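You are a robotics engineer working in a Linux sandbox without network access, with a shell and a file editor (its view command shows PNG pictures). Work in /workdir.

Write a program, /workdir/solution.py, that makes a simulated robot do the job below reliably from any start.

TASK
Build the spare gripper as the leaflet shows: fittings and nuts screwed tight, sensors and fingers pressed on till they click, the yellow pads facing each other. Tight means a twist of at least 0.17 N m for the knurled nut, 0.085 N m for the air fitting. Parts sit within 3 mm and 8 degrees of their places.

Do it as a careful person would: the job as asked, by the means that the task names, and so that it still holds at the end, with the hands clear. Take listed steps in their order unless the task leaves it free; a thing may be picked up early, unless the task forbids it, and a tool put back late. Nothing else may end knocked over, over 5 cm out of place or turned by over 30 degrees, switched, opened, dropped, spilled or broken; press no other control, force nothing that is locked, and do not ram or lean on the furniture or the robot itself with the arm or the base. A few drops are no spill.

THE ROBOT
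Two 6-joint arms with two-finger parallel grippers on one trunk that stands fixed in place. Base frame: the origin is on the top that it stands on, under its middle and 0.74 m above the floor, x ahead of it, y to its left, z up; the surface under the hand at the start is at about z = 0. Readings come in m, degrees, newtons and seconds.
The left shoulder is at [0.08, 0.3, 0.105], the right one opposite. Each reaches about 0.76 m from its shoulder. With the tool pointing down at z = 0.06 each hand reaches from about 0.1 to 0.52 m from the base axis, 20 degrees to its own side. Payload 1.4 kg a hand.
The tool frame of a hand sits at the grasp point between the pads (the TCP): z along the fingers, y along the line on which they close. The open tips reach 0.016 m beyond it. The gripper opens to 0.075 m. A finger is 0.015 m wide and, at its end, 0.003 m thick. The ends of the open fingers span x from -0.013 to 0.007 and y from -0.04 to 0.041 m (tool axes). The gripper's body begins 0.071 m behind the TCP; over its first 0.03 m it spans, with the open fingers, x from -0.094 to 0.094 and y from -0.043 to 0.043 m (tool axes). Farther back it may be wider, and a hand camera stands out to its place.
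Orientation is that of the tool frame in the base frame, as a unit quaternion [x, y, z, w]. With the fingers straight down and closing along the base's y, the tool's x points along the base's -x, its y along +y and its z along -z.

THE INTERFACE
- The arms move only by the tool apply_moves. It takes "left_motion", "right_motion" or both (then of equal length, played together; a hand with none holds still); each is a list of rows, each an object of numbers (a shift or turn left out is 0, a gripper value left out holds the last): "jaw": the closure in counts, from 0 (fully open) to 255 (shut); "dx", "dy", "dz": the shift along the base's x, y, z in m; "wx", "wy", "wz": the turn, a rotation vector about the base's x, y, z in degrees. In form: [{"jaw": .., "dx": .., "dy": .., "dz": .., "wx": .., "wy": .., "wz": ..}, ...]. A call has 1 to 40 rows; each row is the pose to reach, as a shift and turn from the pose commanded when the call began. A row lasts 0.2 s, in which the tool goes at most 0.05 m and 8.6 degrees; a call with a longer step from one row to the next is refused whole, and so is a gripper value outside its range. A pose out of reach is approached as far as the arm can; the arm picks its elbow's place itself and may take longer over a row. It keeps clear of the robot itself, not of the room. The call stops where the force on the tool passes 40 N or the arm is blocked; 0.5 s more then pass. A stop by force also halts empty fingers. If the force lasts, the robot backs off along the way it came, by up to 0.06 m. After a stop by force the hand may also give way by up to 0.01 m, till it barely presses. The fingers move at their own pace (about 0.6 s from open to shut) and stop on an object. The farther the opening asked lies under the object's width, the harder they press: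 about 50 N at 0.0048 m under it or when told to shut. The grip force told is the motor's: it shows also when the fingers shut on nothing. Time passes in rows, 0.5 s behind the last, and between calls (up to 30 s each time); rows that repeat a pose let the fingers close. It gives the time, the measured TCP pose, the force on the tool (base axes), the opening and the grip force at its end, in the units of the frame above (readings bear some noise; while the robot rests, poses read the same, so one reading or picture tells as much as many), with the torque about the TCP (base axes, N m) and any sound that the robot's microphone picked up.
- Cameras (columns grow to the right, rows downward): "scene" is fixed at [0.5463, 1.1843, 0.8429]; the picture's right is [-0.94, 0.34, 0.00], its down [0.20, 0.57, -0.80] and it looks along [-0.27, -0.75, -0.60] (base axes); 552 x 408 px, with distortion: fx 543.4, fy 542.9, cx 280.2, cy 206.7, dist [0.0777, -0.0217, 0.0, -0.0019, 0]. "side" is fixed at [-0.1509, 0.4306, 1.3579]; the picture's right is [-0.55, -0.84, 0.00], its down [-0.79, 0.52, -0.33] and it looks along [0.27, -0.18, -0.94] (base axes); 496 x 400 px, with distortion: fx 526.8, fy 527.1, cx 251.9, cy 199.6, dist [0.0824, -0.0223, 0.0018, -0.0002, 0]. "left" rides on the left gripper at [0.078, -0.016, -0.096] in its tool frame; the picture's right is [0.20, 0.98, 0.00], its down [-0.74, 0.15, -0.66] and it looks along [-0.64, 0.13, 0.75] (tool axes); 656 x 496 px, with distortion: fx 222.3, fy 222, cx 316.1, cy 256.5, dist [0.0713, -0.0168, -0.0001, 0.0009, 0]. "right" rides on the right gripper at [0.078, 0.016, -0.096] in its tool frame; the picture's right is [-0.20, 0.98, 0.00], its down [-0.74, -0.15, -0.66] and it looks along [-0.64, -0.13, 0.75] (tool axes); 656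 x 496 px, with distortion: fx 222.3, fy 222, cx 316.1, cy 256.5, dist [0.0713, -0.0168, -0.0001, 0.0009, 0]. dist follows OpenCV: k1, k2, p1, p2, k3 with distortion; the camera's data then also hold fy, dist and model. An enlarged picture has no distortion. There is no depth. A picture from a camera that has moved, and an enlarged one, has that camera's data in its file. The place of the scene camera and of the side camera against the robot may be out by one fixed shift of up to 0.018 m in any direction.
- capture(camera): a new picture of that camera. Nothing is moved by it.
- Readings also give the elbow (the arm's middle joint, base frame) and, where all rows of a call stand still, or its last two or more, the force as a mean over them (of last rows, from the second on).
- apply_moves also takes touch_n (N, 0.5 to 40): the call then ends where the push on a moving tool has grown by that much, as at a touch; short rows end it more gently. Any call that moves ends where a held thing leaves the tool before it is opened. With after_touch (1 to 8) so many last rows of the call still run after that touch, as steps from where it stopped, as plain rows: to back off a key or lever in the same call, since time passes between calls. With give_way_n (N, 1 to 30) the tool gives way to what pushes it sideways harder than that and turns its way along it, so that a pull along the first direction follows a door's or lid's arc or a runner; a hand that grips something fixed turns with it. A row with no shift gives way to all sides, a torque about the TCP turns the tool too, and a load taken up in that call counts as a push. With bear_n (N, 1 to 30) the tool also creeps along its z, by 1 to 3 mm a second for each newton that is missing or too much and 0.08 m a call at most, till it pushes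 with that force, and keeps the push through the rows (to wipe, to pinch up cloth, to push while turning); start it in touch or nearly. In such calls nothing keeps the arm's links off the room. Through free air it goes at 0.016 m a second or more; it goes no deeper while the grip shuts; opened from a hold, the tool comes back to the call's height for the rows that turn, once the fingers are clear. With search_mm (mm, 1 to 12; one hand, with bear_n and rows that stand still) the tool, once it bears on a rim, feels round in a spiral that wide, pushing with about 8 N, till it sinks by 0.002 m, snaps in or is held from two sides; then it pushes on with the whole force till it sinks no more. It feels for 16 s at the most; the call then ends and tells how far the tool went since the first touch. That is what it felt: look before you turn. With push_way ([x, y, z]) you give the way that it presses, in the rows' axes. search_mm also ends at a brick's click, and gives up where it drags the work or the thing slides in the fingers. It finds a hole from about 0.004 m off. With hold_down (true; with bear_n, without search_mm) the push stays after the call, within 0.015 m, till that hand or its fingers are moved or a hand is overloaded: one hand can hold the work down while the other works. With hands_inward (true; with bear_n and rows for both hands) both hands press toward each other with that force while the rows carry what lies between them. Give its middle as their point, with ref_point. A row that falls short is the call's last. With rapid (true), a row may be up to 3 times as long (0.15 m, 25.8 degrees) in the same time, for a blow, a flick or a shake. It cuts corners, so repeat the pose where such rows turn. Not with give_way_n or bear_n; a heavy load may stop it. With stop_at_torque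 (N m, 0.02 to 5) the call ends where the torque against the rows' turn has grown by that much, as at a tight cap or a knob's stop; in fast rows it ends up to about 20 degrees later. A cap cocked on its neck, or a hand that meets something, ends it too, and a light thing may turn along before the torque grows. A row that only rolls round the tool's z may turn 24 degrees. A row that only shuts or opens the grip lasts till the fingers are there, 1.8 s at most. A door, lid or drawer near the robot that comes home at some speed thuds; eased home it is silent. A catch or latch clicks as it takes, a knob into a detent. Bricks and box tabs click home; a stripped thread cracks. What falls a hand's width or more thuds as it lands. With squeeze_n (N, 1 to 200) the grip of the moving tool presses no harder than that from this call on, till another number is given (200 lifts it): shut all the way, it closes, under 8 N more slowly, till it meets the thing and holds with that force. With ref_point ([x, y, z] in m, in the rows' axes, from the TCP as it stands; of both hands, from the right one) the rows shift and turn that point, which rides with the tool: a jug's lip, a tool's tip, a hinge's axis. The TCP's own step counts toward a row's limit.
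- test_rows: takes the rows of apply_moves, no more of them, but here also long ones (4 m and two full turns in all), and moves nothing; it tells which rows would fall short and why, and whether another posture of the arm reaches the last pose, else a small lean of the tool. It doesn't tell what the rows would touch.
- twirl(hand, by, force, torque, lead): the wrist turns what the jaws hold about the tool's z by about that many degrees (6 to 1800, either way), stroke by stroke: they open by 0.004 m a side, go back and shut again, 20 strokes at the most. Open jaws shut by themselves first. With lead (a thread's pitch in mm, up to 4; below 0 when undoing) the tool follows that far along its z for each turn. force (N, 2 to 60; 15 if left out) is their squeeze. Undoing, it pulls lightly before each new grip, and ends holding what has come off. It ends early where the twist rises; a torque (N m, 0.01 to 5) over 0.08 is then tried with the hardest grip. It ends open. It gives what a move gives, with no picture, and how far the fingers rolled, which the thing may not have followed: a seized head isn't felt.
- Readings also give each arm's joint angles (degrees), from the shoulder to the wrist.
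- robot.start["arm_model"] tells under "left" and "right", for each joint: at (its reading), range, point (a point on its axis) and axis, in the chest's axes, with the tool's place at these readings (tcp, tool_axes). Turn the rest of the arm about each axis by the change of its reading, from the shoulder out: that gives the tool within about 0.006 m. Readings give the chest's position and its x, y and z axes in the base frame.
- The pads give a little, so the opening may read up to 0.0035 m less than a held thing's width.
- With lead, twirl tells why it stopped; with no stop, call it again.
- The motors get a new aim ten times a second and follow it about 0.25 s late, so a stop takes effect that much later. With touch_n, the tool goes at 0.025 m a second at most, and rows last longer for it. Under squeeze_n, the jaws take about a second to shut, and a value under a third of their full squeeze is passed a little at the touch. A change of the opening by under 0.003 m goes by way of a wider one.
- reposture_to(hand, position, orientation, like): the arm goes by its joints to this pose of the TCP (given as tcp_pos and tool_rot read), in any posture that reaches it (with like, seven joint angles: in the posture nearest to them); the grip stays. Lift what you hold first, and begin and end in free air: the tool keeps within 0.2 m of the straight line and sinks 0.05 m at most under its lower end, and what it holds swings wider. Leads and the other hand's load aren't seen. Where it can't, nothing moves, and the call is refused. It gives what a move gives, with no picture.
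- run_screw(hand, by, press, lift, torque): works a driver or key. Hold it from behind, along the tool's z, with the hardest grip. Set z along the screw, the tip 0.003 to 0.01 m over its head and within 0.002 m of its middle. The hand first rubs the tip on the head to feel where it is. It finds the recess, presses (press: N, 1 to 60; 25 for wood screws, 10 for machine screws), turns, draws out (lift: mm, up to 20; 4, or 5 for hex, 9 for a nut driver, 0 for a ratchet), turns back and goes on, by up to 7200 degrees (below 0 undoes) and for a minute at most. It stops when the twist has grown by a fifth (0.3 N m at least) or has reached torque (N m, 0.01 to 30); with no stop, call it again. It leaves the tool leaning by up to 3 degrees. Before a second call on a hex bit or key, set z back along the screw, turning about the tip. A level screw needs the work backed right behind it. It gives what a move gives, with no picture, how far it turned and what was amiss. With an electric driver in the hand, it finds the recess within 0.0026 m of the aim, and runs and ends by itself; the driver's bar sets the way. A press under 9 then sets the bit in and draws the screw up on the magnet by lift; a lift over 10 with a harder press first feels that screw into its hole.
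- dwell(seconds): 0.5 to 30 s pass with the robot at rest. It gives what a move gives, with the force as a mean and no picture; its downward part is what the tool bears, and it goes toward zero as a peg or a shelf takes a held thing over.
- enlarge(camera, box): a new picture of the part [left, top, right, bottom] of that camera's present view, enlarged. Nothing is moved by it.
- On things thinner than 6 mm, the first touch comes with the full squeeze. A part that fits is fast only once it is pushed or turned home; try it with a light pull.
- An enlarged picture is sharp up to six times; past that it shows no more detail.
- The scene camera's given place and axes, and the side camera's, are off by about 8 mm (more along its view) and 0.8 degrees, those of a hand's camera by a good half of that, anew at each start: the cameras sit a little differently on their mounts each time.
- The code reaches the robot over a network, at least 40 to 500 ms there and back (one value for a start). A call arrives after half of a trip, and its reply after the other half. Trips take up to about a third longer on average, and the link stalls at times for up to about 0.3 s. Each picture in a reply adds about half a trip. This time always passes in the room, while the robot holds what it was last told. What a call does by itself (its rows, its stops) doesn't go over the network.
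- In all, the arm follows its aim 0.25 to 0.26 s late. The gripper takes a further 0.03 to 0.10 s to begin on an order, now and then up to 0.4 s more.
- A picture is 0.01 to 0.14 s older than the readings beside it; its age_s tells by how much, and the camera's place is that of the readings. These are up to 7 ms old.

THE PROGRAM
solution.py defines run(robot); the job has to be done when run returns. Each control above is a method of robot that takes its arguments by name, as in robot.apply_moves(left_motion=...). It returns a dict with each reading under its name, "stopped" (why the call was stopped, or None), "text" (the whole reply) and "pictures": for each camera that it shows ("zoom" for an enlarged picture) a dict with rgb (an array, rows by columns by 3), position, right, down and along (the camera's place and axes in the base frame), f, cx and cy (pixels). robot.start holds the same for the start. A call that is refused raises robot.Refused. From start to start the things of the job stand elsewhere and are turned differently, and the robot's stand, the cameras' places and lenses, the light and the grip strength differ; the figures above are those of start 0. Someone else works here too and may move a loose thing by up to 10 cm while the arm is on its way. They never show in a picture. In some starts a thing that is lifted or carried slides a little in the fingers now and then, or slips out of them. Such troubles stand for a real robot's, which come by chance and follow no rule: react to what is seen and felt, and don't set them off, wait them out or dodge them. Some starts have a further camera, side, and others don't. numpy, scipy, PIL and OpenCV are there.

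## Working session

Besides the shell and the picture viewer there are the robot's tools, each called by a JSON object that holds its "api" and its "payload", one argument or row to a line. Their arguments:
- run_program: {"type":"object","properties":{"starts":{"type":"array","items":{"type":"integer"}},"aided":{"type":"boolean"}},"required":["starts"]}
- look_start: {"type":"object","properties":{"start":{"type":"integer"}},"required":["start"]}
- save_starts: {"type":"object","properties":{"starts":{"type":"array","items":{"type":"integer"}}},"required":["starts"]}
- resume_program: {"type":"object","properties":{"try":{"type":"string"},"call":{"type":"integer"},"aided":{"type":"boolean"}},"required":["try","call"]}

Start 0 reads:
time_s: 0.0
left_tcp_pos: [0.3977, 0.2963, 0.1123]
left_tool_rot: [0.0, 1.0, -0.004, -0.009]
left_wrist_force: [-0.7, -0.6, 0.2]
left_torque: [-0.03, -0.04, 0.02]
left_grip_width: 0.075
left_gripper_force: 0.0
left_joint angles: [0.4, 25.6, 0.0, 76.2, 79.2, 89.6, 0.4]
left_elbow: [0.1974, 0.2981, 0.343]
right_tcp_pos: [0.3993, -0.2965, 0.119]
right_tool_rot: [0.0, 1.0, 0.003, -0.014]
right_wrist_force: [0.1, -0.2, -0.1]
right_torque: [-0.01, -0.01, 0.03]
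right_grip_width: 0.0753
right_gripper_force: 0.0
right_joint angles: [0.4, 26.6, 0.0, 73.3, 81.6, 89.7, 0.4]
right_elbow: [0.2005, -0.299, 0.3378]
chest position: [0.0001, -0.0001, 0.1052]
chest axes: [[1.0, 0.0, 0.0], [0.0, 1.0, 0.0], [0.0, 0.0, 1.0]]
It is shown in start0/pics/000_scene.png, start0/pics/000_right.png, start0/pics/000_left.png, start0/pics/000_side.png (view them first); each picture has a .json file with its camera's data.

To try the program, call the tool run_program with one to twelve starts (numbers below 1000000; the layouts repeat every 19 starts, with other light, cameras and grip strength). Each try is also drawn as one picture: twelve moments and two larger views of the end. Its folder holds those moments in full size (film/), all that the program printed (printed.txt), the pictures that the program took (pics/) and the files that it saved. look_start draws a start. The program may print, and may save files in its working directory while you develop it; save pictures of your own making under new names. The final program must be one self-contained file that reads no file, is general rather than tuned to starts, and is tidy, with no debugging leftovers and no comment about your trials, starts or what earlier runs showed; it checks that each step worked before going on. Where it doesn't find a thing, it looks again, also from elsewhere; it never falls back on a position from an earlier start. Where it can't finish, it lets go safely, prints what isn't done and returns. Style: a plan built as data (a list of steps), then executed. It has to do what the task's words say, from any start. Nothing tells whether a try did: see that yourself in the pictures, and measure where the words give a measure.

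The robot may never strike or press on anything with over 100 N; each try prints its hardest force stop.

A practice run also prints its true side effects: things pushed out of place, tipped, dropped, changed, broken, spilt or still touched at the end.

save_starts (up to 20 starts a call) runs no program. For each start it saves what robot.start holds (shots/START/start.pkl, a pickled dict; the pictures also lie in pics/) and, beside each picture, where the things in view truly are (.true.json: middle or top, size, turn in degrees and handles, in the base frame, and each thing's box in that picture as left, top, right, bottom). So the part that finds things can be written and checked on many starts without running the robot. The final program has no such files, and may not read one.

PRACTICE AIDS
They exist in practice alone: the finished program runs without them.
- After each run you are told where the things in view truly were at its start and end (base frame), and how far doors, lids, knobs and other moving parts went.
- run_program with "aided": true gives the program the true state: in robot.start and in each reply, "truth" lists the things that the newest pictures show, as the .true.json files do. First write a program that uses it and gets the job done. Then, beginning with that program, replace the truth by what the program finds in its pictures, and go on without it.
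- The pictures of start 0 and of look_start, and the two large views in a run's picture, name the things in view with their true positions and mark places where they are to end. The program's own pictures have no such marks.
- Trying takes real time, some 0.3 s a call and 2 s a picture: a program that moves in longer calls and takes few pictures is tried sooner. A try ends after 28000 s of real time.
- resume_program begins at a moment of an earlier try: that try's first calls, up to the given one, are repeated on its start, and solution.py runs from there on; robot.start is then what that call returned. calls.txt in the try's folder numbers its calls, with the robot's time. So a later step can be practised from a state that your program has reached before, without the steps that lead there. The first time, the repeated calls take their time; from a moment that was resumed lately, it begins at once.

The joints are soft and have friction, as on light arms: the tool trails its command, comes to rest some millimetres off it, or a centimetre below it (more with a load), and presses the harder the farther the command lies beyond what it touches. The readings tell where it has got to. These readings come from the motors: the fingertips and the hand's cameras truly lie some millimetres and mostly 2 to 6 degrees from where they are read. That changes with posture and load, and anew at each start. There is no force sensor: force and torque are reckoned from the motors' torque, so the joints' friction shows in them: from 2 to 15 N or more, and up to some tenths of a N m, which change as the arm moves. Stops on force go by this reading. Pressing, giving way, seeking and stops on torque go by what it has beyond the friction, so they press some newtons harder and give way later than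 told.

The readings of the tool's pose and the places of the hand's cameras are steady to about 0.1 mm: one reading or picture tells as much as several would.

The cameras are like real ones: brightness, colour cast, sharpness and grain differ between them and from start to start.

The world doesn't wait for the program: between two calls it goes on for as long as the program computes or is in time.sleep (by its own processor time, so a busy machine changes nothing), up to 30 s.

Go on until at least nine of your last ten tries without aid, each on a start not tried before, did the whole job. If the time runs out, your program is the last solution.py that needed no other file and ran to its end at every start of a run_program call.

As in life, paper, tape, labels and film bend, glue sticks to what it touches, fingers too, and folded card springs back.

```bash
cd /workdir; ls -laR . | head -50; nproc; free -g; python3 -c "import cv2, numpy, scipy; print(cv2.__version__, numpy.__version__, scipy.__version__)"
```

```text
.:
total 16
drwxr-xr-x  4 agent agent 4096 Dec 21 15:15 .
drwxr-xr-x 22 root  root  4096 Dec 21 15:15 ..
drwxr-xr-x  2 agent agent 4096 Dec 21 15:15 pics
drwxr-xr-x  3 agent agent 4096 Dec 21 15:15 start0

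./pics:
total 8
drwxr-xr-x 2 agent agent 4096 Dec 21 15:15 .
drwxr-xr-x 4 agent agent 4096 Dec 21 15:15 ..

./start0:
total 12
drwxr-xr-x 3 agent agent 4096 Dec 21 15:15 .
drwxr-xr-x 4 agent agent 4096 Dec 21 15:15 ..
drwxr-xr-x 2 agent agent 4096 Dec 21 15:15 pics

./start0/pics:
total 1404
drwxr-xr-x 2 agent agent   4096 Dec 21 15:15 .
drwxr-xr-x 3 agent agent   4096 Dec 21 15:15 ..
-rw-r--r-- 1 agent agent    276 Jan  1  1970 000_left.json
-rw-r--r-- 1 agent agent 443070 Jan  1  1970 000_left.png
-rw-r--r-- 1 agent agent    279 Jan  1  1970 000_right.json
-rw-r--r-- 1 agent agent 327402 Jan  1  1970 000_right.png
-rw-r--r-- 1 agent agent    271 Jan  1  1970 000_scene.json
-rw-r--r-- 1 agent agent 344301 Jan  1  1970 000_scene.png
-rw-r--r-- 1 agent agent    277 Jan  1  1970 000_side.json
-rw-r--r-- 1 agent agent 287238 Jan  1  1970 000_side.png
2
               total        used        free      shared  buff/cache   available
Mem:               3           0           3           0           0           3
Swap:              0           0           0
4.12.0 2.3.5 1.16.1
```

View /workdir/start0/pics/000_scene.png

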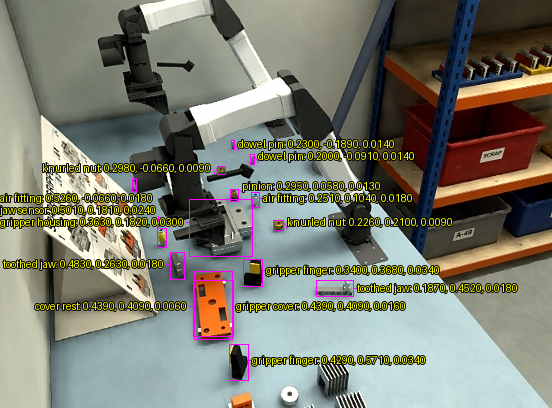

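View /workdir/start0/pics/000_right.png

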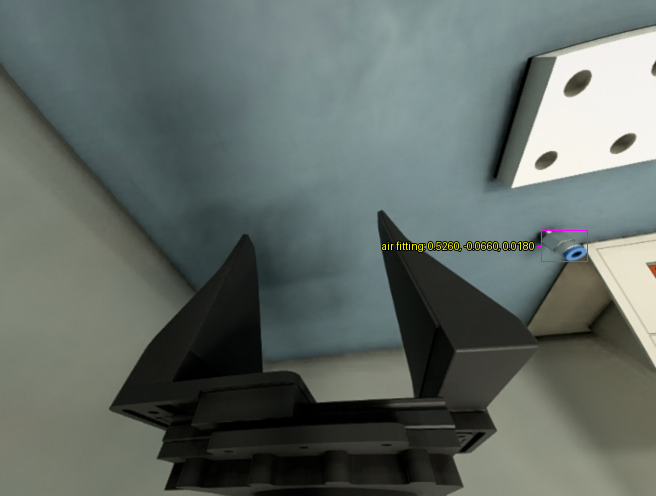

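View /workdir/start0/pics/000_left.png

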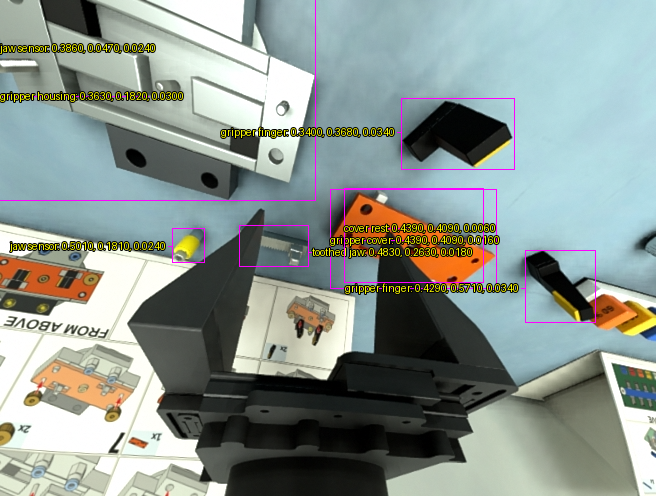

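View /workdir/start0/pics/000_side.png

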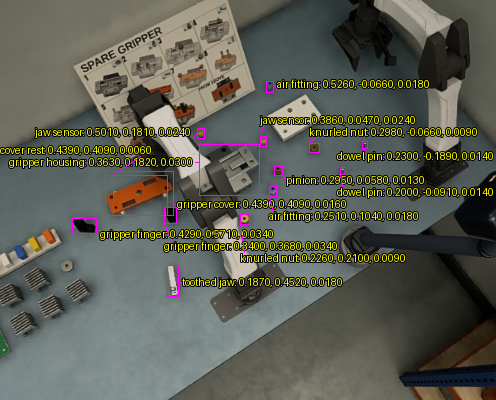

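{"api": "save_starts", "payload": {
  "starts": [0,1,2,3,4,5,6,7,8,9,10,11,12,13,14,15,16,17,18]
}}

```text
shots/0: start.pkl, pics/000_scene.true.json, pics/000_right.true.json, pics/000_left.true.json, pics/000_side.true.json
shots/1: start.pkl, pics/000_scene.true.json, pics/000_right.true.json, pics/000_left.true.json, pics/000_side.true.json
shots/2: start.pkl, pics/000_scene.true.json, pics/000_right.true.json, pics/000_left.true.json, pics/000_side.true.json
shots/3: start.pkl, pics/000_scene.true.json, pics/000_right.true.json, pics/000_left.true.json, pics/000_side.true.json
shots/4: start.pkl, pics/000_scene.true.json, pics/000_right.true.json, pics/000_left.true.json, pics/000_side.true.json
shots/5: start.pkl, pics/000_scene.true.json, pics/000_right.true.json, pics/000_left.true.json, pics/000_side.true.json
shots/6: start.pkl, pics/000_scene.true.json, pics/000_right.true.json, pics/000_left.true.json, pics/000_side.true.json
shots/7: start.pkl, pics/000_scene.true.json, pics/000_right.true.json, pics/000_left.true.json, pics/000_side.true.json
shots/8: start.pkl, pics/000_scene.true.json, pics/000_right.true.json, pics/000_left.true.json, pics/000_side.true.json
shots/9: start.pkl, pics/000_scene.true.json, pics/000_right.true.json, pics/000_left.true.json, pics/000_side.true.json
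shots/10: start.pkl, pics/000_scene.true.json, pics/000_right.true.json, pics/000_left.true.json, pics/000_side.true.json
shots/11: start.pkl, pics/000_scene.true.json, pics/000_right.true.json, pics/000_left.true.json, pics/000_side.true.json
shots/12: start.pkl, pics/000_scene.true.json, pics/000_right.true.json, pics/000_left.true.json, pics/000_side.true.json
shots/13: start.pkl, pics/000_scene.true.json, pics/000_right.true.json, pics/000_left.true.json, pics/000_side.true.json
shots/14: start.pkl, pics/000_scene.true.json, pics/000_right.true.json, pics/000_left.true.json, pics/000_side.true.json
shots/15: start.pkl, pics/000_scene.true.json, pics/000_right.true.json, pics/000_left.true.json, pics/000_side.true.json
shots/16: start.pkl, pics/000_scene.true.json, pics/000_right.true.json, pics/000_left.true.json, pics/000_side.true.json
shots/17: start.pkl, pics/000_scene.true.json, pics/000_right.true.json, pics/000_left.true.json, pics/000_side.true.json
shots/18: start.pkl, pics/000_scene.true.json, pics/000_right.true.json, pics/000_left.true.json, pics/000_side.true.json
```

```bash
cd /workdir; cat start0/pics/*.json; ls -R shots | head -40; ls pics | head -30
```

```text
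{"position": [0.3217, 0.2815, 0.21], "right": [-0.2034, 0.9791, -0.0058], "down": [0.7489, 0.1593, 0.6432], "along": [0.6307, 0.1265, -0.7657], "f": 222.3, "cx": 316.1, "cy": 256.5, "fy": 222.0, "dist": [0.0713, -0.0168, -0.0001, 0.0009, 0], "model": "radial", "age_s": 0.044}{"position": [0.3236, -0.2801, 0.2179], "right": [0.2023, 0.9793, -0.0019], "down": [0.7556, -0.1549, 0.6365], "along": [0.623, -0.1302, -0.7713], "f": 222.3, "cx": 316.1, "cy": 256.5, "fy": 222.0, "dist": [0.0713, -0.0168, -0.0001, 0.0009, 0], "model": "radial", "age_s": 0.046}{"position": [0.5463, 1.1843, 0.8429], "right": [-0.9406, 0.3395, 0.0], "down": [0.205, 0.568, -0.7971], "along": [-0.2706, -0.7497, -0.6039], "f": 543.4, "cx": 280.2, "cy": 206.7, "fy": 542.9, "dist": [0.0777, -0.0217, 0.0, -0.0019, 0], "model": "radial", "age_s": 0.03}{"position": [-0.1509, 0.4306, 1.3579], "right": [-0.5451, -0.8384, 0.0], "down": [-0.792, 0.515, -0.3279], "along": [0.2749, -0.1787, -0.9447], "f": 526.8, "cx": 251.9, "cy": 199.6, "fy": 527.1, "dist": [0.0824, -0.0223, 0.0018, -0.0002, 0], "model": "radial", "age_s": 0.049}shots:
0
1
10
11
12
13
14
15
16
17
18
2
3
4
5
6
7
8
9

shots/0:
pics
start.pkl

shots/0/pics:
000_left.json
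000_left.png
000_left.true.json
000_right.json
000_right.png
000_right.true.json
000_scene.json
000_scene.png
000_scene.true.json
000_side.json
000_side.png
000_side.true.json

shots/1:
```

```bash
cd /workdir; cat shots/0/pics/000_side.true.json; echo; python3 -c "
import pickle
s=pickle.load(open('shots/0/start.pkl','rb'))
for k,v in s.items():
    if k=='pictures':
        for c,p in v.items(): print(c,{kk:(vv if kk!='rgb' else vv.shape) for kk,vv in p.items()})
    else: print(k,repr(v))
"
```

```text
{"time_s": 0.0, "things": [{"name": "gripper housing", "centre": [0.363, 0.182, 0.03], "size": [0.17, 0.133, 0.06], "yaw": -91.0, "tilt": 0, "foot_top_z": [0.0, 0.06], "box": [199, 144, 259, 195]}, {"name": "pinion", "centre": [0.295, 0.058, 0.013], "size": [0.02, 0.02, 0.026], "yaw": 160.0, "tilt": 0, "foot_top_z": [0.0, 0.026], "box": [274, 166, 282, 175]}, {"name": "gripper cover", "centre": [0.439, 0.409, 0.016], "size": [0.17, 0.056, 0.008], "yaw": -98.0, "tilt": 0, "foot_top_z": [0.012, 0.02], "box": [105, 171, 173, 215]}, {"name": "toothed jaw", "centre": [0.187, 0.452, 0.018], "size": [0.076, 0.014, 0.036], "yaw": -20.0, "tilt": 0, "foot_top_z": [0.0, 0.036], "box": [167, 265, 178, 296]}, {"name": "dowel pin", "centre": [0.23, -0.189, 0.014], "size": [0.01, 0.01, 0.028], "yaw": 55.0, "tilt": 0, "foot_top_z": [0.0, 0.028], "box": [362, 141, 367, 148]}, {"name": "toothed jaw", "centre": [0.483, 0.263, 0.018], "size": [0.076, 0.014, 0.036], "yaw": -89.0, "tilt": 0, "foot_top_z": [0.0, 0.036]}, {"name": "dowel pin", "centre": [0.2, -0.091, 0.014], "size": [0.01, 0.01, 0.028], "yaw": 20.0, "tilt": 0, "foot_top_z": [0.0, 0.028], "box": [340, 167, 345, 174]}, {"name": "gripper finger", "centre": [0.429, 0.571, 0.034], "size": [0.021, 0.037, 0.068], "yaw": -34.0, "tilt":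 0, "foot_top_z": [0.0, 0.068], "box": [72, 218, 96, 233]}, {"name": "knurled nut", "centre": [0.298, -0.066, 0.009], "size": [0.024, 0.024, 0.018], "yaw": 117.0, "tilt": 0, "foot_top_z": [0.0, 0.018], "box": [309, 143, 319, 152]}, {"name": "air fitting", "centre": [0.251, 0.104, 0.018], "size": [0.021, 0.018, 0.036], "yaw": -146.0, "tilt": 0, "foot_top_z": [0.0, 0.036], "box": [269, 186, 276, 196]}, {"name": "jaw sensor", "centre": [0.501, 0.181, 0.024], "size": [0.016, 0.016, 0.047], "yaw": 33.0, "tilt": 0, "foot_top_z": [0.0, 0.047], "box": [197, 128, 204, 138]}, {"name": "gripper finger", "centre": [0.34, 0.368, 0.034], "size": [0.021, 0.037, 0.068], "yaw": 63.0, "tilt": 0, "foot_top_z": [0.0, 0.068], "box": [164, 207, 176, 223]}, {"name": "knurled nut", "centre": [0.226, 0.21, 0.009], "size": [0.024, 0.024, 0.018], "yaw": 99.0, "tilt": 0, "foot_top_z": [0.0, 0.018], "box": [240, 214, 249, 224]}, {"name": "air fitting", "centre": [0.526, -0.066, 0.018], "size": [0.021, 0.018, 0.036], "yaw": 160.0, "tilt": 0, "foot_top_z": [0.0, 0.036], "box": [266, 81, 273, 92]}, {"name": "jaw sensor", "centre": [0.386, 0.047, 0.024], "size": [0.016, 0.016, 0.047], "yaw": 122.0, "tilt": 0, "foot_top_z": [0.0, 0.047], "box": [260, 136, 266, 146]}, {"name": "cover rest", "centre": [0.439, 0.409, 0.006], "size": [0.13, 0.068, 0.012], "yaw": -98.0, "tilt": 0, "foot_top_z": [0.0, 0.012], "box": [113, 175, 167, 215]}]}
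stopped None
text 'time_s: 0.0\nleft_tcp_pos: [0.3977, 0.2963, 0.1123]\nleft_tool_rot: [0.0, 1.0, -0.004, -0.009]\nleft_wrist_force: [-0.7, -0.6, 0.2]\nleft_torque: [-0.03, -0.04, 0.02]\nleft_grip_width: 0.075\nleft_gripper_force: 0.0\nleft_joint angles: [0.4, 25.6, 0.0, 76.2, 79.2, 89.6, 0.4]\nleft_elbow: [0.1974, 0.2981, 0.343]\nright_tcp_pos: [0.3993, -0.2965, 0.119]\nright_tool_rot: [0.0, 1.0, 0.003, -0.014]\nright_wrist_force: [0.1, -0.2, -0.1]\nright_torque: [-0.01, -0.01, 0.03]\nright_grip_width: 0.0753\nright_gripper_force: 0.0\nright_joint angles: [0.4, 26.6, 0.0, 73.3, 81.6, 89.7, 0.4]\nright_elbow: [0.2005, -0.299, 0.3378]\nchest position: [0.0001, -0.0001, 0.1052]\nchest axes: [[1.0, 0.0, 0.0], [0.0, 1.0, 0.0], [0.0, 0.0, 1.0]]'
time_s 0.0
left_tcp_pos [0.3977, 0.2963, 0.1123]
left_tool_rot [0.0, 1.0, -0.004, -0.009]
left_wrist_force [-0.7, -0.6, 0.2]
left_torque [-0.03, -0.04, 0.02]
left_grip_width 0.075
left_gripper_force 0.0
left_joint angles [0.4, 25.6, 0.0, 76.2, 79.2, 89.6, 0.4]
left_elbow [0.1974, 0.2981, 0.343]
right_tcp_pos [0.3993, -0.2965, 0.119]
right_tool_rot [0.0, 1.0, 0.003, -0.014]
right_wrist_force [0.1, -0.2, -0.1]
right_torque [-0.01, -0.01, 0.03]
right_grip_width 0.0753
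right_gripper_force 0.0
right_joint angles [0.4, 26.6, 0.0, 73.3, 81.6, 89.7, 0.4]
right_elbow [0.2005, -0.299, 0.3378]
chest position [0.0001, -0.0001, 0.1052]
chest axes [[1.0, 0.0, 0.0], [0.0, 1.0, 0.0], [0.0, 0.0, 1.0]]
scene {'position': array([0.5463, 1.1843, 0.8429]), 'right': array([-0.9406,  0.3395,  0.    ]), 'down': array([ 0.205 ,  0.568 , -0.7971]), 'along': array([-0.2706, -0.7497, -0.6039]), 'f': 543.4, 'cx': 280.2, 'cy': 206.7, 'fy': 542.9, 'dist': array([ 0.0777, -0.0217,  0.    , -0.0019,  0.    ]), 'model': 'radial', 'age_s': 0.03, 'rgb': (408, 552, 3)}
right {'position': array([ 0.3236, -0.2801,  0.2179]), 'right': array([ 0.2023,  0.9793, -0.0019]), 'down': array([ 0.7556, -0.1549,  0.6365]), 'along': array([ 0.623 , -0.1302, -0.7713]), 'f': 222.3, 'cx': 316.1, 'cy': 256.5, 'fy': 222.0, 'dist': array([ 0.0713, -0.0168, -0.0001,  0.0009,  0.    ]), 'model': 'radial', 'age_s': 0.046, 'rgb': (496, 656, 3)}
left {'position': array([0.3217, 0.2815, 0.21  ]), 'right': array([-0.2034,  0.9791, -0.0058]), 'down': array([0.7489, 0.1593, 0.6432]), 'along': array([ 0.6307,  0.1265, -0.7657]), 'f': 222.3, 'cx': 316.1, 'cy': 256.5, 'fy': 222.0, 'dist': array([ 0.0713, -0.0168, -0.0001,  0.0009,  0.    ]), 'model': 'radial', 'age_s': 0.044, 'rgb': (496, 656, 3)}
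side {'position': array([-0.1509,  0.4306,  1.3579]), 'right': array([-0.5451, -0.8384,  0.    ]), 'down': array([-0.792 ,  0.515 , -0.3279]), 'along': array([ 0.2749, -0.1787, -0.9447]), 'f': 526.8, 'cx': 251.9, 'cy': 199.6, 'fy': 527.1, 'dist': array([ 0.0824, -0.0223,  0.0018, -0.0002,  0.    ]), 'model': 'radial', 'age_s': 0.049, 'rgb': (400, 496, 3)}
arm_model {'left': {'at': [0.41, 25.6, 0.0, 76.23, 79.18, 89.57, 0.38], 'range': [[-148.0, 173.0], [-88.0, 118.0], [0.0, 0.0], [2.0, 175.0], [-88.0, 88.0], [2.0, 178.0], [-118.0, 118.0]], 'point': [[0.06, 0.3, -0.0409], [0.08, 0.2998, 0.0], [0.08, 0.2998, 0.0], [0.194, 0.299, 0.2381], [0.4461, 0.2972, 0.2467], [0.4843, 0.297, 0.172], [0.4442, 0.297, 0.1374]], 'axis': [[0.0, 0.0, -1.0], [0.0072, 1.0, 0.0], [0.0, 0.0, 0.0], [0.0072, 1.0, 0.0], [0.0072, 1.0, 0.0], [0.9998, -0.0072, -0.0175], [0.0176, 0.0073, 0.9998]], 'slides': [False, False, False, False, False, False, False], 'tcp': [0.3979, 0.296, 0.0072], 'tool_axes': [[-0.9998, 0.0005, 0.0176], [0.0004, 1.0, -0.0073], [-0.0176, -0.0073, -0.9998]]}, 'right': {'at': [0.38, 26.61, 0.0, 73.34, 81.64, 89.67, 0.39], 'range': [[-148.0, 173.0], [-88.0, 118.0], [0.0, 0.0], [2.0, 175.0], [-88.0, 88.0], [2.0, 178.0], [-118.0, 118.0]], 'point': [[0.06, -0.3, -0.0409], [0.08, -0.2998, 0.0], [0.08, -0.2998, 0.0], [0.1983, -0.2991, 0.2361], [0.4499, -0.2974, 0.2528], [0.4874, -0.2971, 0.1778], [0.4469, -0.2972, 0.1436]], 'axis': [[0.0, 0.0, 1.0], [-0.0067, 1.0, 0.0], [0.0, 0.0, 0.0], [-0.0067, 1.0, 0.0], [-0.0067, 1.0, 0.0], [-0.9996, -0.0067, 0.0278], [-0.0278, 0.0055, -0.9996]], 'slides': [False, False, False, False, False, False, False], 'tcp': [0.3993, -0.2965, 0.0138], 'tool_axes': [[-0.9996, 0.0001, 0.0278], [0.0002, 1.0, 0.0055], [-0.0278, 0.0055, -0.9996]]}}
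```

```bash
cd /workdir; python3 -c "
import pickle,json,glob
for i in range(19):
    s=pickle.load(open(f'shots/{i}/start.pkl','rb'))
    print(i,[(c,p['rgb'].shape[:2],round(p['f']),[round(x,2) for x in p['position']]) for c,p in s['pictures'].items()], s['left_tcp_pos'], s['right_tcp_pos'])
"
```

```text
0 [('scene', (408, 552), 543, [np.float64(0.55), np.float64(1.18), np.float64(0.84)]), ('right', (496, 656), 222, [np.float64(0.32), np.float64(-0.28), np.float64(0.22)]), ('left', (496, 656), 222, [np.float64(0.32), np.float64(0.28), np.float64(0.21)]), ('side', (400, 496), 527, [np.float64(-0.15), np.float64(0.43), np.float64(1.36)])] [0.3977, 0.2963, 0.1123] [0.3993, -0.2965, 0.119]
1 [('scene', (408, 552), 543, [np.float64(-0.13), np.float64(0.7), np.float64(1.1)]), ('right', (496, 656), 222, [np.float64(0.32), np.float64(-0.28), np.float64(0.22)]), ('left', (496, 656), 222, [np.float64(0.32), np.float64(0.28), np.float64(0.21)]), ('side', (400, 496), 341, [np.float64(0.43), np.float64(0.57), np.float64(0.84)])] [0.3992, 0.2961, 0.1119] [0.3992, -0.2965, 0.1192]
2 [('scene', (408, 552), 492, [np.float64(-0.24), np.float64(0.54), np.float64(0.68)]), ('right', (496, 656), 222, [np.float64(0.32), np.float64(-0.28), np.float64(0.22)]), ('left', (496, 656), 222, [np.float64(0.32), np.float64(0.28), np.float64(0.21)]), ('side', (400, 496), 399, [np.float64(-0.06), np.float64(0.02), np.float64(1.01)])] [0.3976, 0.2962, 0.1125] [0.3985, -0.2963, 0.1198]
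3 [('scene', (408, 552), 543, [np.float64(-0.46), np.float64(0.8), np.float64(0.82)]), ('right', (496, 656), 222, [np.float64(0.32), np.float64(-0.28), np.float64(0.22)]), ('left', (496, 656), 222, [np.float64(0.32), np.float64(0.28), np.float64(0.21)]), ('side', (400, 496), 527, [np.float64(-0.08), np.float64(-0.25), np.float64(1.38)])] [0.399, 0.2963, 0.1095] [0.3991, -0.2965, 0.1171]
4 [('scene', (408, 552), 422, [np.float64(0.52), np.float64(0.37), np.float64(0.86)]), ('right', (496, 656), 222, [np.float64(0.32), np.float64(-0.28), np.float64(0.23)]), ('left', (496, 656), 222, [np.float64(0.32), np.float64(0.28), np.float64(0.2)]), ('side', (400, 496), 442, [np.float64(-0.15), np.float64(0.38), np.float64(0.86)])] [0.3987, 0.296, 0.1052] [0.3972, -0.297, 0.1261]
5 [('scene', (408, 552), 543, [np.float64(0.12), np.float64(0.39), np.float64(1.41)]), ('right', (496, 656), 222, [np.float64(0.32), np.float64(-0.28), np.float64(0.22)]), ('left', (496, 656), 222, [np.float64(0.32), np.float64(0.28), np.float64(0.21)]), ('side', (400, 496), 431, [np.float64(-0.22), np.float64(0.87), np.float64(0.45)])] [0.397, 0.2962, 0.1107] [0.3987, -0.2971, 0.1173]
6 [('scene', (408, 552), 498, [np.float64(-0.13), np.float64(0.45), np.float64(0.72)]), ('right', (496, 656), 222, [np.float64(0.11), np.float64(-0.61), np.float64(0.22)]), ('left', (496, 656), 222, [np.float64(0.32), np.float64(0.28), np.float64(0.21)]), ('side', (400, 496), 527, [np.float64(0.5), np.float64(0.83), np.float64(0.92)])] [0.3977, 0.2961, 0.1147] [0.1885, -0.6309, 0.12]
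7 [('scene', (408, 552), 395, [np.float64(-0.06), np.float64(0.74), np.float64(0.81)]), ('right', (496, 656), 222, [np.float64(0.32), np.float64(-0.28), np.float64(0.22)]), ('left', (496, 656), 222, [np.float64(0.32), np.float64(0.28), np.float64(0.21)]), ('side', (400, 496), 527, [np.float64(-0.67), np.float64(0.96), np.float64(1.33)])] [0.3987, 0.2967, 0.1123] [0.3989, -0.2965, 0.1188]
8 [('scene', (408, 552), 486, [np.float64(-0.18), np.float64(0.41), np.float64(0.84)]), ('right', (496, 656), 222, [np.float64(0.32), np.float64(-0.28), np.float64(0.23)]), ('left', (496, 656), 222, [np.float64(0.32), np.float64(0.28), np.float64(0.22)]), ('side', (400, 496), 508, [np.float64(0.29), np.float64(0.77), np.float64(1.1)])] [0.3986, 0.2964, 0.1244] [0.3979, -0.2964, 0.1263]
9 [('scene', (408, 552), 537, [np.float64(0.47), np.float64(0.89), np.float64(1.12)]), ('right', (496, 656), 222, [np.float64(0.32), np.float64(-0.28), np.float64(0.22)]), ('left', (496, 656), 222, [np.float64(0.32), np.float64(0.28), np.float64(0.21)]), ('side', (400, 496), 400, [np.float64(0.04), np.float64(0.15), np.float64(1.04)])] [0.3971, 0.2964, 0.1116] [0.3984, -0.296, 0.1188]
10 [('scene', (408, 552), 417, [np.float64(-0.15), np.float64(-0.28), np.float64(0.88)]), ('right', (496, 656), 222, [np.float64(0.32), np.float64(-0.28), np.float64(0.22)]), ('left', (496, 656), 222, [np.float64(0.32), np.float64(0.28), np.float64(0.21)]), ('side', (400, 496), 398, [np.float64(0.61), np.float64(0.58), np.float64(0.88)])] [0.3966, 0.2968, 0.112] [0.3981, -0.2968, 0.1189]
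11 [('scene', (408, 552), 534, [np.float64(-0.3), np.float64(-0.42), np.float64(0.71)]), ('right', (496, 656), 222, [np.float64(0.32), np.float64(-0.28), np.float64(0.22)]), ('left', (496, 656), 222, [np.float64(0.32), np.float64(0.28), np.float64(0.21)]), ('side', (400, 496), 485, [np.float64(0.09), np.float64(0.2), np.float64(1.08)])] [0.3948, 0.2968, 0.1142] [0.3969, -0.2962, 0.1209]
12 [('scene', (408, 552), 504, [np.float64(-0.25), np.float64(-0.31), np.float64(0.78)]), ('right', (496, 656), 222, [np.float64(0.32), np.float64(-0.28), np.float64(0.22)]), ('left', (496, 656), 222, [np.float64(0.32), np.float64(0.28), np.float64(0.21)]), ('side', (400, 496), 527, [np.float64(-0.36), np.float64(0.83), np.float64(1.01)])] [0.3965, 0.2967, 0.1124] [0.399, -0.296, 0.1191]
13 [('scene', (408, 552), 454, [np.float64(-0.25), np.float64(0.66), np.float64(0.62)]), ('right', (496, 656), 222, [np.float64(0.32), np.float64(-0.28), np.float64(0.22)]), ('left', (496, 656), 222, [np.float64(0.32), np.float64(0.28), np.float64(0.21)]), ('side', (400, 496), 527, [np.float64(-0.18), np.float64(0.12), np.float64(1.35)])] [0.3976, 0.2965, 0.1126] [0.3987, -0.2963, 0.1187]
14 [('scene', (408, 552), 543, [np.float64(-0.3), np.float64(-0.34), np.float64(0.82)]), ('right', (496, 656), 222, [np.float64(0.32), np.float64(-0.28), np.float64(0.22)]), ('left', (496, 656), 222, [np.float64(0.32), np.float64(0.28), np.float64(0.21)]), ('side', (400, 496), 527, [np.float64(-0.48), np.float64(0.77), np.float64(1.06)])] [0.3984, 0.2964, 0.1118] [0.3992, -0.2964, 0.1188]
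15 [('scene', (408, 552), 211, [np.float64(-0.07), np.float64(0.0), np.float64(0.61)]), ('right', (496, 656), 222, [np.float64(0.32), np.float64(-0.28), np.float64(0.22)]), ('left', (496, 656), 222, [np.float64(0.32), np.float64(0.28), np.float64(0.21)]), ('side', (400, 496), 527, [np.float64(-0.23), np.float64(0.54), np.float64(0.65)])] [0.3994, 0.2963, 0.1086] [0.3981, -0.2967, 0.1188]
16 [('scene', (408, 552), 464, [np.float64(-0.33), np.float64(-0.45), np.float64(0.69)]), ('right', (496, 656), 222, [np.float64(0.32), np.float64(-0.28), np.float64(0.22)]), ('left', (496, 656), 222, [np.float64(0.32), np.float64(0.28), np.float64(0.21)]), ('side', (400, 496), 488, [np.float64(-0.28), np.float64(0.65), np.float64(0.69)])] [0.3988, 0.2964, 0.1121] [0.3995, -0.2969, 0.119]
17 [('scene', (408, 552), 524, [np.float64(-0.2), np.float64(-0.27), np.float64(0.82)]), ('right', (496, 656), 222, [np.float64(0.32), np.float64(-0.28), np.float64(0.23)]), ('left', (496, 656), 222, [np.float64(0.32), np.float64(0.28), np.float64(0.22)]), ('side', (400, 496), 403, [np.float64(-0.15), np.float64(0.56), np.float64(0.82)])] [0.3967, 0.2963, 0.1214] [0.3975, -0.2969, 0.1268]
18 [('scene', (408, 552), 456, [np.float64(-0.24), np.float64(0.59), np.float64(0.59)]), ('right', (496, 656), 222, [np.float64(0.32), np.float64(-0.28), np.float64(0.22)]), ('left', (496, 656), 222, [np.float64(0.32), np.float64(0.28), np.float64(0.21)]), ('side', (400, 496), 527, [np.float64(-0.27), np.float64(1.36), np.float64(0.95)])] [0.3995, 0.2961, 0.1084] [0.3984, -0.2966, 0.1189]
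```

```bash
cd /workdir; mkdir -p v; cat > truth.py <<'E'
import json,glob
def things(i):
    out=[]
    for f in sorted(glob.glob(f'/workdir/shots/{i}/pics/*.true.json')):
        for t in json.load(open(f))['things']:
            if not any(o['name']==t['name'] and o['centre']==t['centre'] for o in out): out.append(t)
    return out
E
python3 -c "
from truth import *
import numpy as np
for i in range(19):
    T=things(i)
    print(i,len(T))
    print('   ', '; '.join(f\"{t['name'].replace('gripper ','')} {t['centre'][0]:.3f},{t['centre'][1]:.3f} y{t['yaw']:.0f}\" for t in sorted(T,key=lambda t:t['name'])))
S={}
for i in range(19):
    for t in things(i): S.setdefault(t['name'],set()).add((tuple(t['size']),tuple(t['foot_top_z']),t['tilt']))
for k,v in S.items(): print(k,v)
"; python3 -c "
import cv2,numpy as np,pickle
ims=[]
for i in range(1,7):
    s=pickle.load(open(f'shots/{i}/start.pkl','rb'))
    ims.append(s['pictures']['scene']['rgb'])
im=np.vstack([np.hstack(ims[:3]),np.hstack(ims[3:])])
cv2.imwrite('v/a.png',im[:,:,::-1])
"
```

```text
0 16
    air fitting 0.251,0.104 y-146; air fitting 0.526,-0.066 y160; cover rest 0.439,0.409 y-98; dowel pin 0.230,-0.189 y55; dowel pin 0.200,-0.091 y20; cover 0.439,0.409 y-98; finger 0.429,0.571 y-34; finger 0.340,0.368 y63; housing 0.363,0.182 y-91; jaw sensor 0.501,0.181 y33; jaw sensor 0.386,0.047 y122; knurled nut 0.298,-0.066 y117; knurled nut 0.226,0.210 y99; pinion 0.295,0.058 y160; toothed jaw 0.187,0.452 y-20; toothed jaw 0.483,0.263 y-89
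1 16
    air fitting 0.277,-0.325 y-46; air fitting 0.243,-0.238 y84; dowel pin 0.478,-0.073 y-164; dowel pin 0.315,-0.268 y-79; cover 0.483,0.229 y-82; finger 0.203,0.010 y5; finger 0.231,0.224 y-139; housing 0.390,0.030 y-179; jaw sensor 0.401,-0.073 y116; jaw sensor 0.382,-0.156 y-24; knurled nut 0.324,-0.379 y-79; knurled nut 0.261,-0.086 y161; pin holder 0.403,-0.270 y-90; pinion 0.513,-0.206 y94; toothed jaw 0.436,0.379 y-129; toothed jaw 0.300,0.210 y-108
2 16
    air fitting 0.304,-0.191 y103; air fitting 0.195,-0.320 y110; dowel pin 0.174,-0.221 y-32; dowel pin 0.363,-0.371 y20; cover 0.405,0.227 y-85; finger 0.239,0.156 y162; finger 0.304,0.294 y-160; housing 0.276,0.004 y73; jaw sensor 0.263,-0.267 y-92; jaw sensor 0.311,-0.308 y-47; knurled nut 0.307,-0.135 y35; knurled nut 0.587,-0.250 y-50; pin holder 0.400,-0.304 y-110; pinion 0.405,-0.069 y113; toothed jaw 0.197,0.245 y4; toothed jaw 0.457,0.390 y141
3 16
    air fitting 0.193,-0.081 y42; air fitting 0.452,-0.198 y162; dowel pin 0.475,-0.073 y-149; dowel pin 0.421,-0.395 y22; cover 0.375,0.179 y-109; finger 0.091,0.105 y-115; finger 0.211,0.328 y54; housing 0.336,-0.096 y-95; jaw sensor 0.454,-0.157 y-93; jaw sensor 0.165,-0.158 y-130; knurled nut 0.073,-0.125 y-49; knurled nut 0.220,-0.181 y113; pin holder 0.353,-0.270 y-90; pinion 0.397,0.062 y70; toothed jaw 0.216,0.017 y-67; toothed jaw 0.462,0.337 y178
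4 16
    air fitting 0.169,-0.385 y62; air fitting 0.144,-0.190 y-47; dowel pin 0.380,-0.325 y123; dowel pin 0.251,-0.530 y62; cover 0.330,0.067 y-93; finger 0.094,-0.064 y-51; finger 0.320,0.194 y-127; housing 0.294,-0.209 y169; jaw sensor 0.105,-0.465 y-45; jaw sensor 0.217,-0.386 y-74; knurled nut 0.387,-0.367 y-61; knurled nut 0.151,-0.267 y-161; orange load plug 0.348,0.309 y0; pinion 0.349,-0.095 y176; toothed jaw 0.190,-0.010 y-123; toothed jaw 0.235,0.182 y32
5 16
    air fitting 0.260,-0.123 y-3; air fitting 0.300,-0.201 y-138; cover rest 0.457,0.414 y-91; dowel pin 0.397,0.018 y152; dowel pin 0.489,-0.106 y110; cover 0.457,0.414 y-91; finger 0.176,0.326 y69; finger 0.455,0.551 y121; housing 0.381,0.201 y72; jaw sensor 0.453,0.068 y50; jaw sensor 0.323,-0.115 y-119; knurled nut 0.342,-0.207 y6; knurled nut 0.336,0.003 y110; pinion 0.288,0.370 y158; toothed jaw 0.212,0.048 y106; toothed jaw 0.288,0.445 y-133
6 16
    air fitting 0.259,-0.408 y170; air fitting 0.311,-0.522 y111; dowel pin 0.448,-0.357 y8; dowel pin 0.268,-0.331 y-38; cover 0.459,0.065 y-98; finger 0.059,-0.073 y69; finger 0.172,-0.200 y-170; housing 0.361,-0.192 y-102; jaw sensor 0.481,-0.411 y3; jaw sensor 0.475,-0.231 y174; knurled nut 0.327,-0.381 y153; knurled nut 0.189,-0.455 y101; pinion 0.163,-0.325 y-131; toothed jaw 0.261,0.024 y-87; toothed jaw 0.248,0.171 y-133; yellow load plug 0.448,0.297 y0
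7 16
    air fitting 0.475,-0.077 y28; air fitting 0.140,-0.008 y55; cover rest 0.374,0.373 y-57; dowel pin 0.426,-0.043 y-70; dowel pin 0.194,0.012 y-30; cover 0.374,0.373 y-57; finger 0.145,0.414 y139; finger 0.424,0.555 y-133; housing 0.303,0.172 y9; jaw sensor 0.368,-0.114 y122; jaw sensor 0.207,-0.064 y173; knurled nut 0.157,0.087 y111; knurled nut 0.259,0.011 y-125; pinion 0.178,0.269 y168; toothed jaw 0.335,0.521 y149; toothed jaw 0.025,0.444 y54
8 16
    air fitting 0.369,-0.184 y-14; air fitting 0.071,-0.127 y-128; dowel pin 0.360,-0.380 y11; dowel pin 0.340,-0.449 y164; cover 0.370,0.163 y-88; finger 0.386,0.312 y69; finger 0.207,0.230 y97; housing 0.177,-0.008 y19; jaw sensor 0.393,-0.243 y12; jaw sensor 0.323,-0.139 y-165; knurled nut 0.214,-0.384 y1; knurled nut 0.235,-0.455 y-41; pin holder 0.303,-0.320 y-90; pinion 0.018,0.080 y46; toothed jaw 0.339,-0.072 y-26; toothed jaw 0.225,0.324 y79
9 16
    air fitting 0.287,-0.194 y-111; air fitting 0.370,-0.323 y24; cover rest 0.401,0.362 y-95; dowel pin 0.497,-0.122 y-109; dowel pin 0.507,-0.268 y34; cover 0.401,0.362 y-95; finger 0.227,0.083 y18; finger 0.247,0.234 y152; housing 0.364,0.103 y-93; jaw sensor 0.121,-0.167 y65; jaw sensor 0.204,-0.126 y-143; knurled nut 0.499,-0.184 y-147; knurled nut 0.274,-0.044 y-62; pinion 0.369,-0.274 y58; toothed jaw 0.346,0.511 y176; toothed jaw 0.412,-0.015 y-176
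10 16
    air fitting 0.182,0.041 y19; air fitting 0.259,-0.015 y-173; cover rest 0.428,0.441 y-82; dowel pin 0.334,-0.089 y171; dowel pin 0.344,-0.155 y137; cover 0.428,0.441 y-82; finger 0.111,0.565 y-169; finger 0.509,0.436 y-19; housing 0.250,0.297 y-21; jaw sensor 0.477,-0.066 y144; jaw sensor 0.205,-0.213 y174; knurled nut 0.206,-0.037 y-169; knurled nut 0.306,0.033 y-175; pinion 0.232,-0.171 y-14; toothed jaw 0.325,0.569 y-22; toothed jaw 0.124,0.450 y-20
11 16
    air fitting 0.460,0.080 y-64; air fitting 0.170,-0.080 y-86; cover rest 0.452,0.291 y-84; dowel pin 0.497,-0.028 y45; dowel pin 0.207,0.037 y12; cover 0.452,0.291 y-84; finger 0.200,0.481 y-65; finger 0.148,0.358 y158; housing 0.314,0.106 y-81; jaw sensor 0.363,-0.045 y138; jaw sensor 0.119,-0.185 y-43; knurled nut 0.259,-0.020 y114; knurled nut 0.445,-0.302 y-168; pinion 0.494,0.174 y-143; toothed jaw 0.315,0.308 y94; toothed jaw 0.444,0.437 y78
12 16
    air fitting 0.208,0.004 y-145; air fitting 0.463,-0.097 y-36; cover rest 0.426,0.453 y-95; dowel pin 0.409,-0.180 y-163; dowel pin 0.278,-0.193 y-32; cover 0.426,0.453 y-95; finger 0.183,0.353 y-1; finger 0.462,0.309 y-2; housing 0.352,0.186 y-79; jaw sensor 0.484,0.123 y72; jaw sensor 0.262,-0.079 y21; knurled nut 0.196,-0.101 y-173; knurled nut 0.145,0.005 y-121; pinion 0.339,0.024 y-92; toothed jaw 0.320,0.533 y176; toothed jaw 0.289,0.374 y116
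13 16
    air fitting 0.513,0.119 y16; air fitting 0.270,-0.109 y152; cover rest 0.433,0.340 y-61; dowel pin 0.207,-0.255 y-11; dowel pin 0.255,-0.236 y-41; cover 0.433,0.340 y-61; finger 0.539,0.423 y-178; finger 0.453,0.210 y-143; housing 0.264,0.083 y-39; jaw sensor 0.506,0.024 y-82; jaw sensor 0.435,-0.077 y64; knurled nut 0.253,-0.340 y8; knurled nut 0.471,-0.322 y-6; pinion 0.443,0.097 y-124; toothed jaw 0.315,0.447 y-59; toothed jaw 0.303,0.342 y-135
14 16
    air fitting 0.128,-0.010 y13; air fitting 0.201,0.069 y8; cover rest 0.269,0.440 y-68; dowel pin 0.086,0.038 y-41; dowel pin 0.417,0.211 y-122; cover 0.269,0.440 y-68; finger -0.003,0.420 y105; finger 0.134,0.542 y94; housing 0.287,0.223 y-96; jaw sensor 0.365,-0.218 y-9; jaw sensor 0.120,0.037 y-155; knurled nut 0.246,0.065 y128; knurled nut 0.058,0.159 y-67; pinion 0.408,-0.032 y31; toothed jaw 0.360,0.069 y11; toothed jaw 0.144,0.136 y-98
15 16
    air fitting 0.209,-0.092 y160; air fitting 0.362,-0.367 y134; dowel pin 0.227,-0.242 y10; dowel pin 0.491,-0.068 y74; cover 0.414,0.239 y-116; finger 0.195,0.279 y126; finger 0.224,0.152 y-137; housing 0.358,0.004 y64; jaw sensor 0.187,-0.170 y-138; jaw sensor 0.506,-0.199 y-59; knurled nut 0.535,-0.300 y175; knurled nut 0.285,-0.397 y32; pin holder 0.403,-0.270 y-90; pinion 0.508,-0.122 y48; toothed jaw 0.282,0.340 y121; toothed jaw 0.299,-0.143 y11
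16 16
    air fitting 0.179,-0.168 y-14; air fitting 0.388,-0.053 y-93; cover rest 0.371,0.346 y-80; dowel pin 0.439,0.173 y156; dowel pin 0.475,-0.033 y62; cover 0.371,0.346 y-80; finger 0.156,0.427 y24; finger 0.175,0.182 y170; housing 0.332,0.068 y-91; jaw sensor 0.156,0.086 y164; jaw sensor 0.363,-0.288 y-109; knurled nut 0.215,0.066 y-110; knurled nut 0.305,-0.195 y-124; pinion 0.548,-0.272 y22; toothed jaw 0.227,0.364 y-24; toothed jaw 0.458,0.329 y74
17 16
    air fitting 0.448,-0.151 y-155; air fitting 0.409,0.076 y95; cover rest 0.368,0.345 y-90; dowel pin 0.176,0.040 y-103; dowel pin 0.341,-0.005 y61; cover 0.368,0.345 y-90; finger 0.203,0.509 y67; finger 0.151,0.411 y-6; housing 0.243,0.215 y93; jaw sensor 0.220,-0.072 y4; jaw sensor 0.183,-0.201 y145; knurled nut 0.498,-0.130 y-159; knurled nut 0.349,0.072 y-101; pinion 0.302,-0.009 y154; toothed jaw 0.223,0.102 y-3; toothed jaw 0.197,0.379 y180
18 16
    air fitting 0.319,-0.246 y85; air fitting 0.320,-0.160 y27; cover rest 0.467,0.350 y-80; dowel pin 0.345,-0.201 y32; dowel pin 0.519,-0.074 y-158; cover 0.467,0.350 y-80; finger 0.208,0.203 y-88; finger 0.203,0.453 y-83; housing 0.367,0.090 y-179; jaw sensor 0.306,-0.105 y-134; jaw sensor 0.142,0.042 y-46; knurled nut 0.352,-0.316 y180; knurled nut 0.367,-0.042 y-92; pinion 0.484,-0.121 y1; toothed jaw 0.365,0.328 y76; toothed jaw 0.265,0.346 y170
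gripper housing {((0.17, 0.133, 0.06), (0.0, 0.06), 0)}
pinion {((0.02, 0.02, 0.026), (0.0, 0.026), 0)}
gripper cover {((0.17, 0.056, 0.008), (0.012, 0.02), 0)}
toothed jaw {((0.076, 0.014, 0.036), (0.0, 0.036), 0)}
dowel pin {((0.01, 0.01, 0.028), (0.0, 0.028), 0)}
gripper finger {((0.021, 0.037, 0.068), (0.0, 0.068), 0), ((0.021, 0.037, 0.068), (-0.003, 0.023), 86)}
knurled nut {((0.024, 0.024, 0.018), (0.0, 0.018), 0)}
air fitting {((0.021, 0.018, 0.036), (0.0, 0.018), 90), ((0.021, 0.018, 0.036), (0.0, 0.036), 0)}
jaw sensor {((0.016, 0.016, 0.047), (0.0, 0.047), 0)}
cover rest {((0.13, 0.068, 0.012), (0.0, 0.012), 0)}
pin holder {((0.132, 0.084, 0.026), (0.0, 0.026), 0)}
orange load plug {((0.032, 0.016, 0.042), (0.007, 0.049), 0)}
yellow load plug {((0.032, 0.016, 0.042), (0.007, 0.049), 0)}
```

View /workdir/v/a.png

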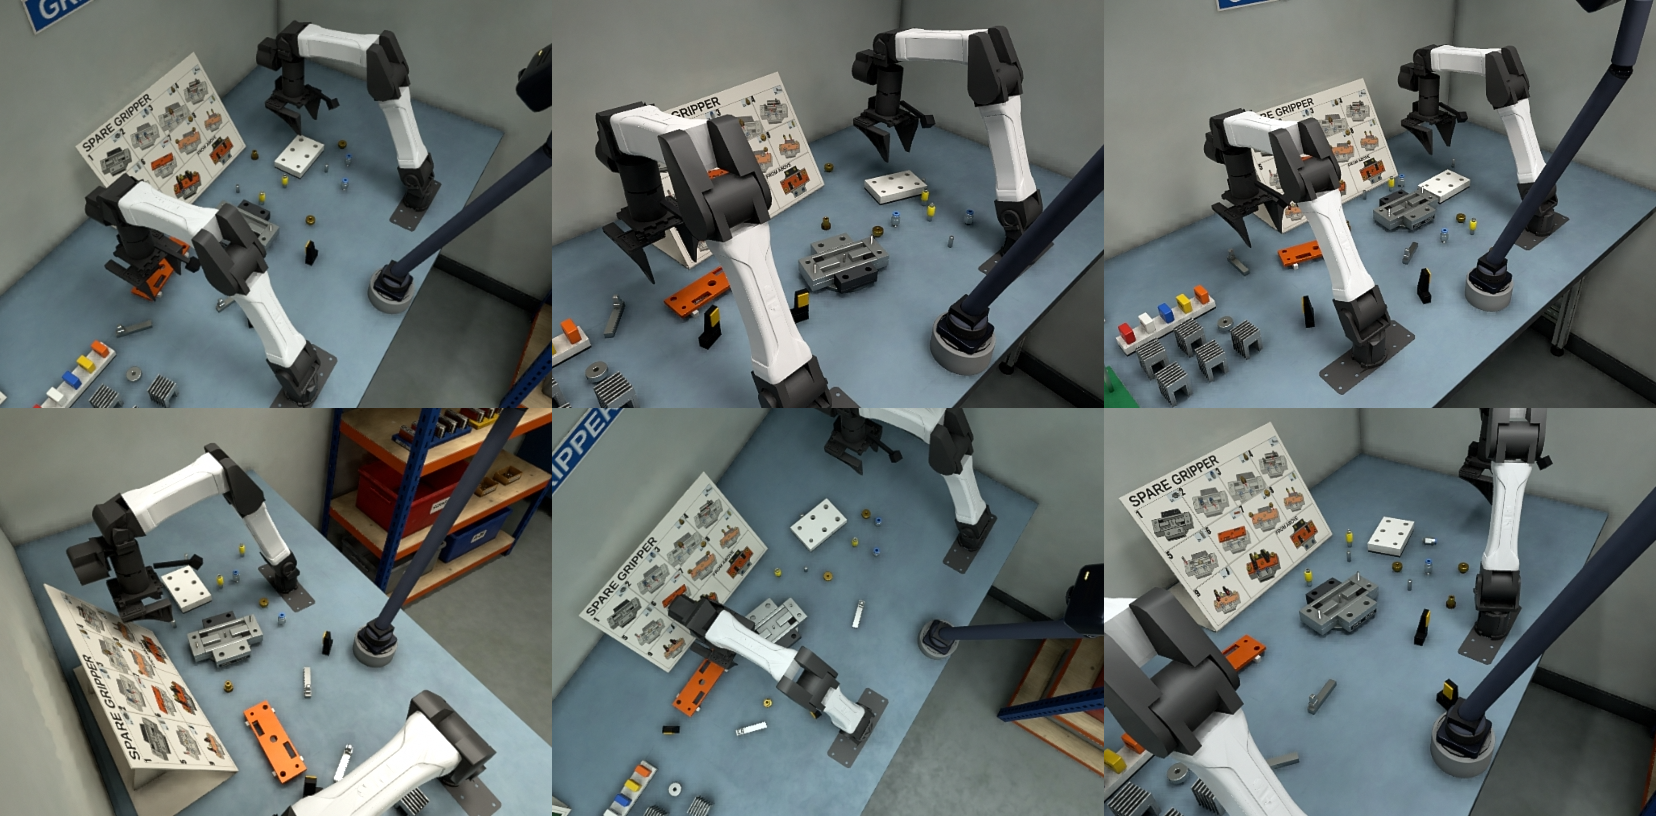

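```bash
cd /workdir; cat > solution.py <<'E'
import cv2, numpy as np
def run(robot):
    print([m for m in dir(robot) if not m.startswith('_')])
    print(robot.start.get('truth'))
    boxes={'l1':[10,10,130,130],'l2':[90,10,210,130],'l3':[20,100,140,220],'l4':[110,70,230,190],'h':[185,150,290,240]}
    for k,b in boxes.items():
        r=robot.enlarge(camera='scene',box=b)
        p=r['pictures']['zoom']
        print(k,p['rgb'].shape,{a:v for a,v in p.items() if a!='rgb'}, r['time_s'] if 'time_s' in r else None)
        cv2.imwrite(k+'.png',p['rgb'][:,:,::-1])
    print(r['text'])
    r=robot.enlarge(camera='left',box=[0,0,656,496])
    p=r['pictures']['zoom']; print(p['rgb'].shape,{a:v for a,v in p.items() if a!='rgb'})
    r=robot.enlarge(camera='left',box=[200,100,400,250])
    p=r['pictures']['zoom']; print(p['rgb'].shape,{a:v for a,v in p.items() if a!='rgb'})
    r=robot.enlarge(camera='left',box=[200,100,300,200])
    p=r['pictures']['zoom']; print(p['rgb'].shape,{a:v for a,v in p.items() if a!='rgb'})
    r=robot.capture(camera='left')
    print(r['text'])
    r=robot.apply_moves(left_motion=[{'dz':0.03}])
    print(r['text'], r['pictures'].keys())
E
```

```text
(no output)
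```

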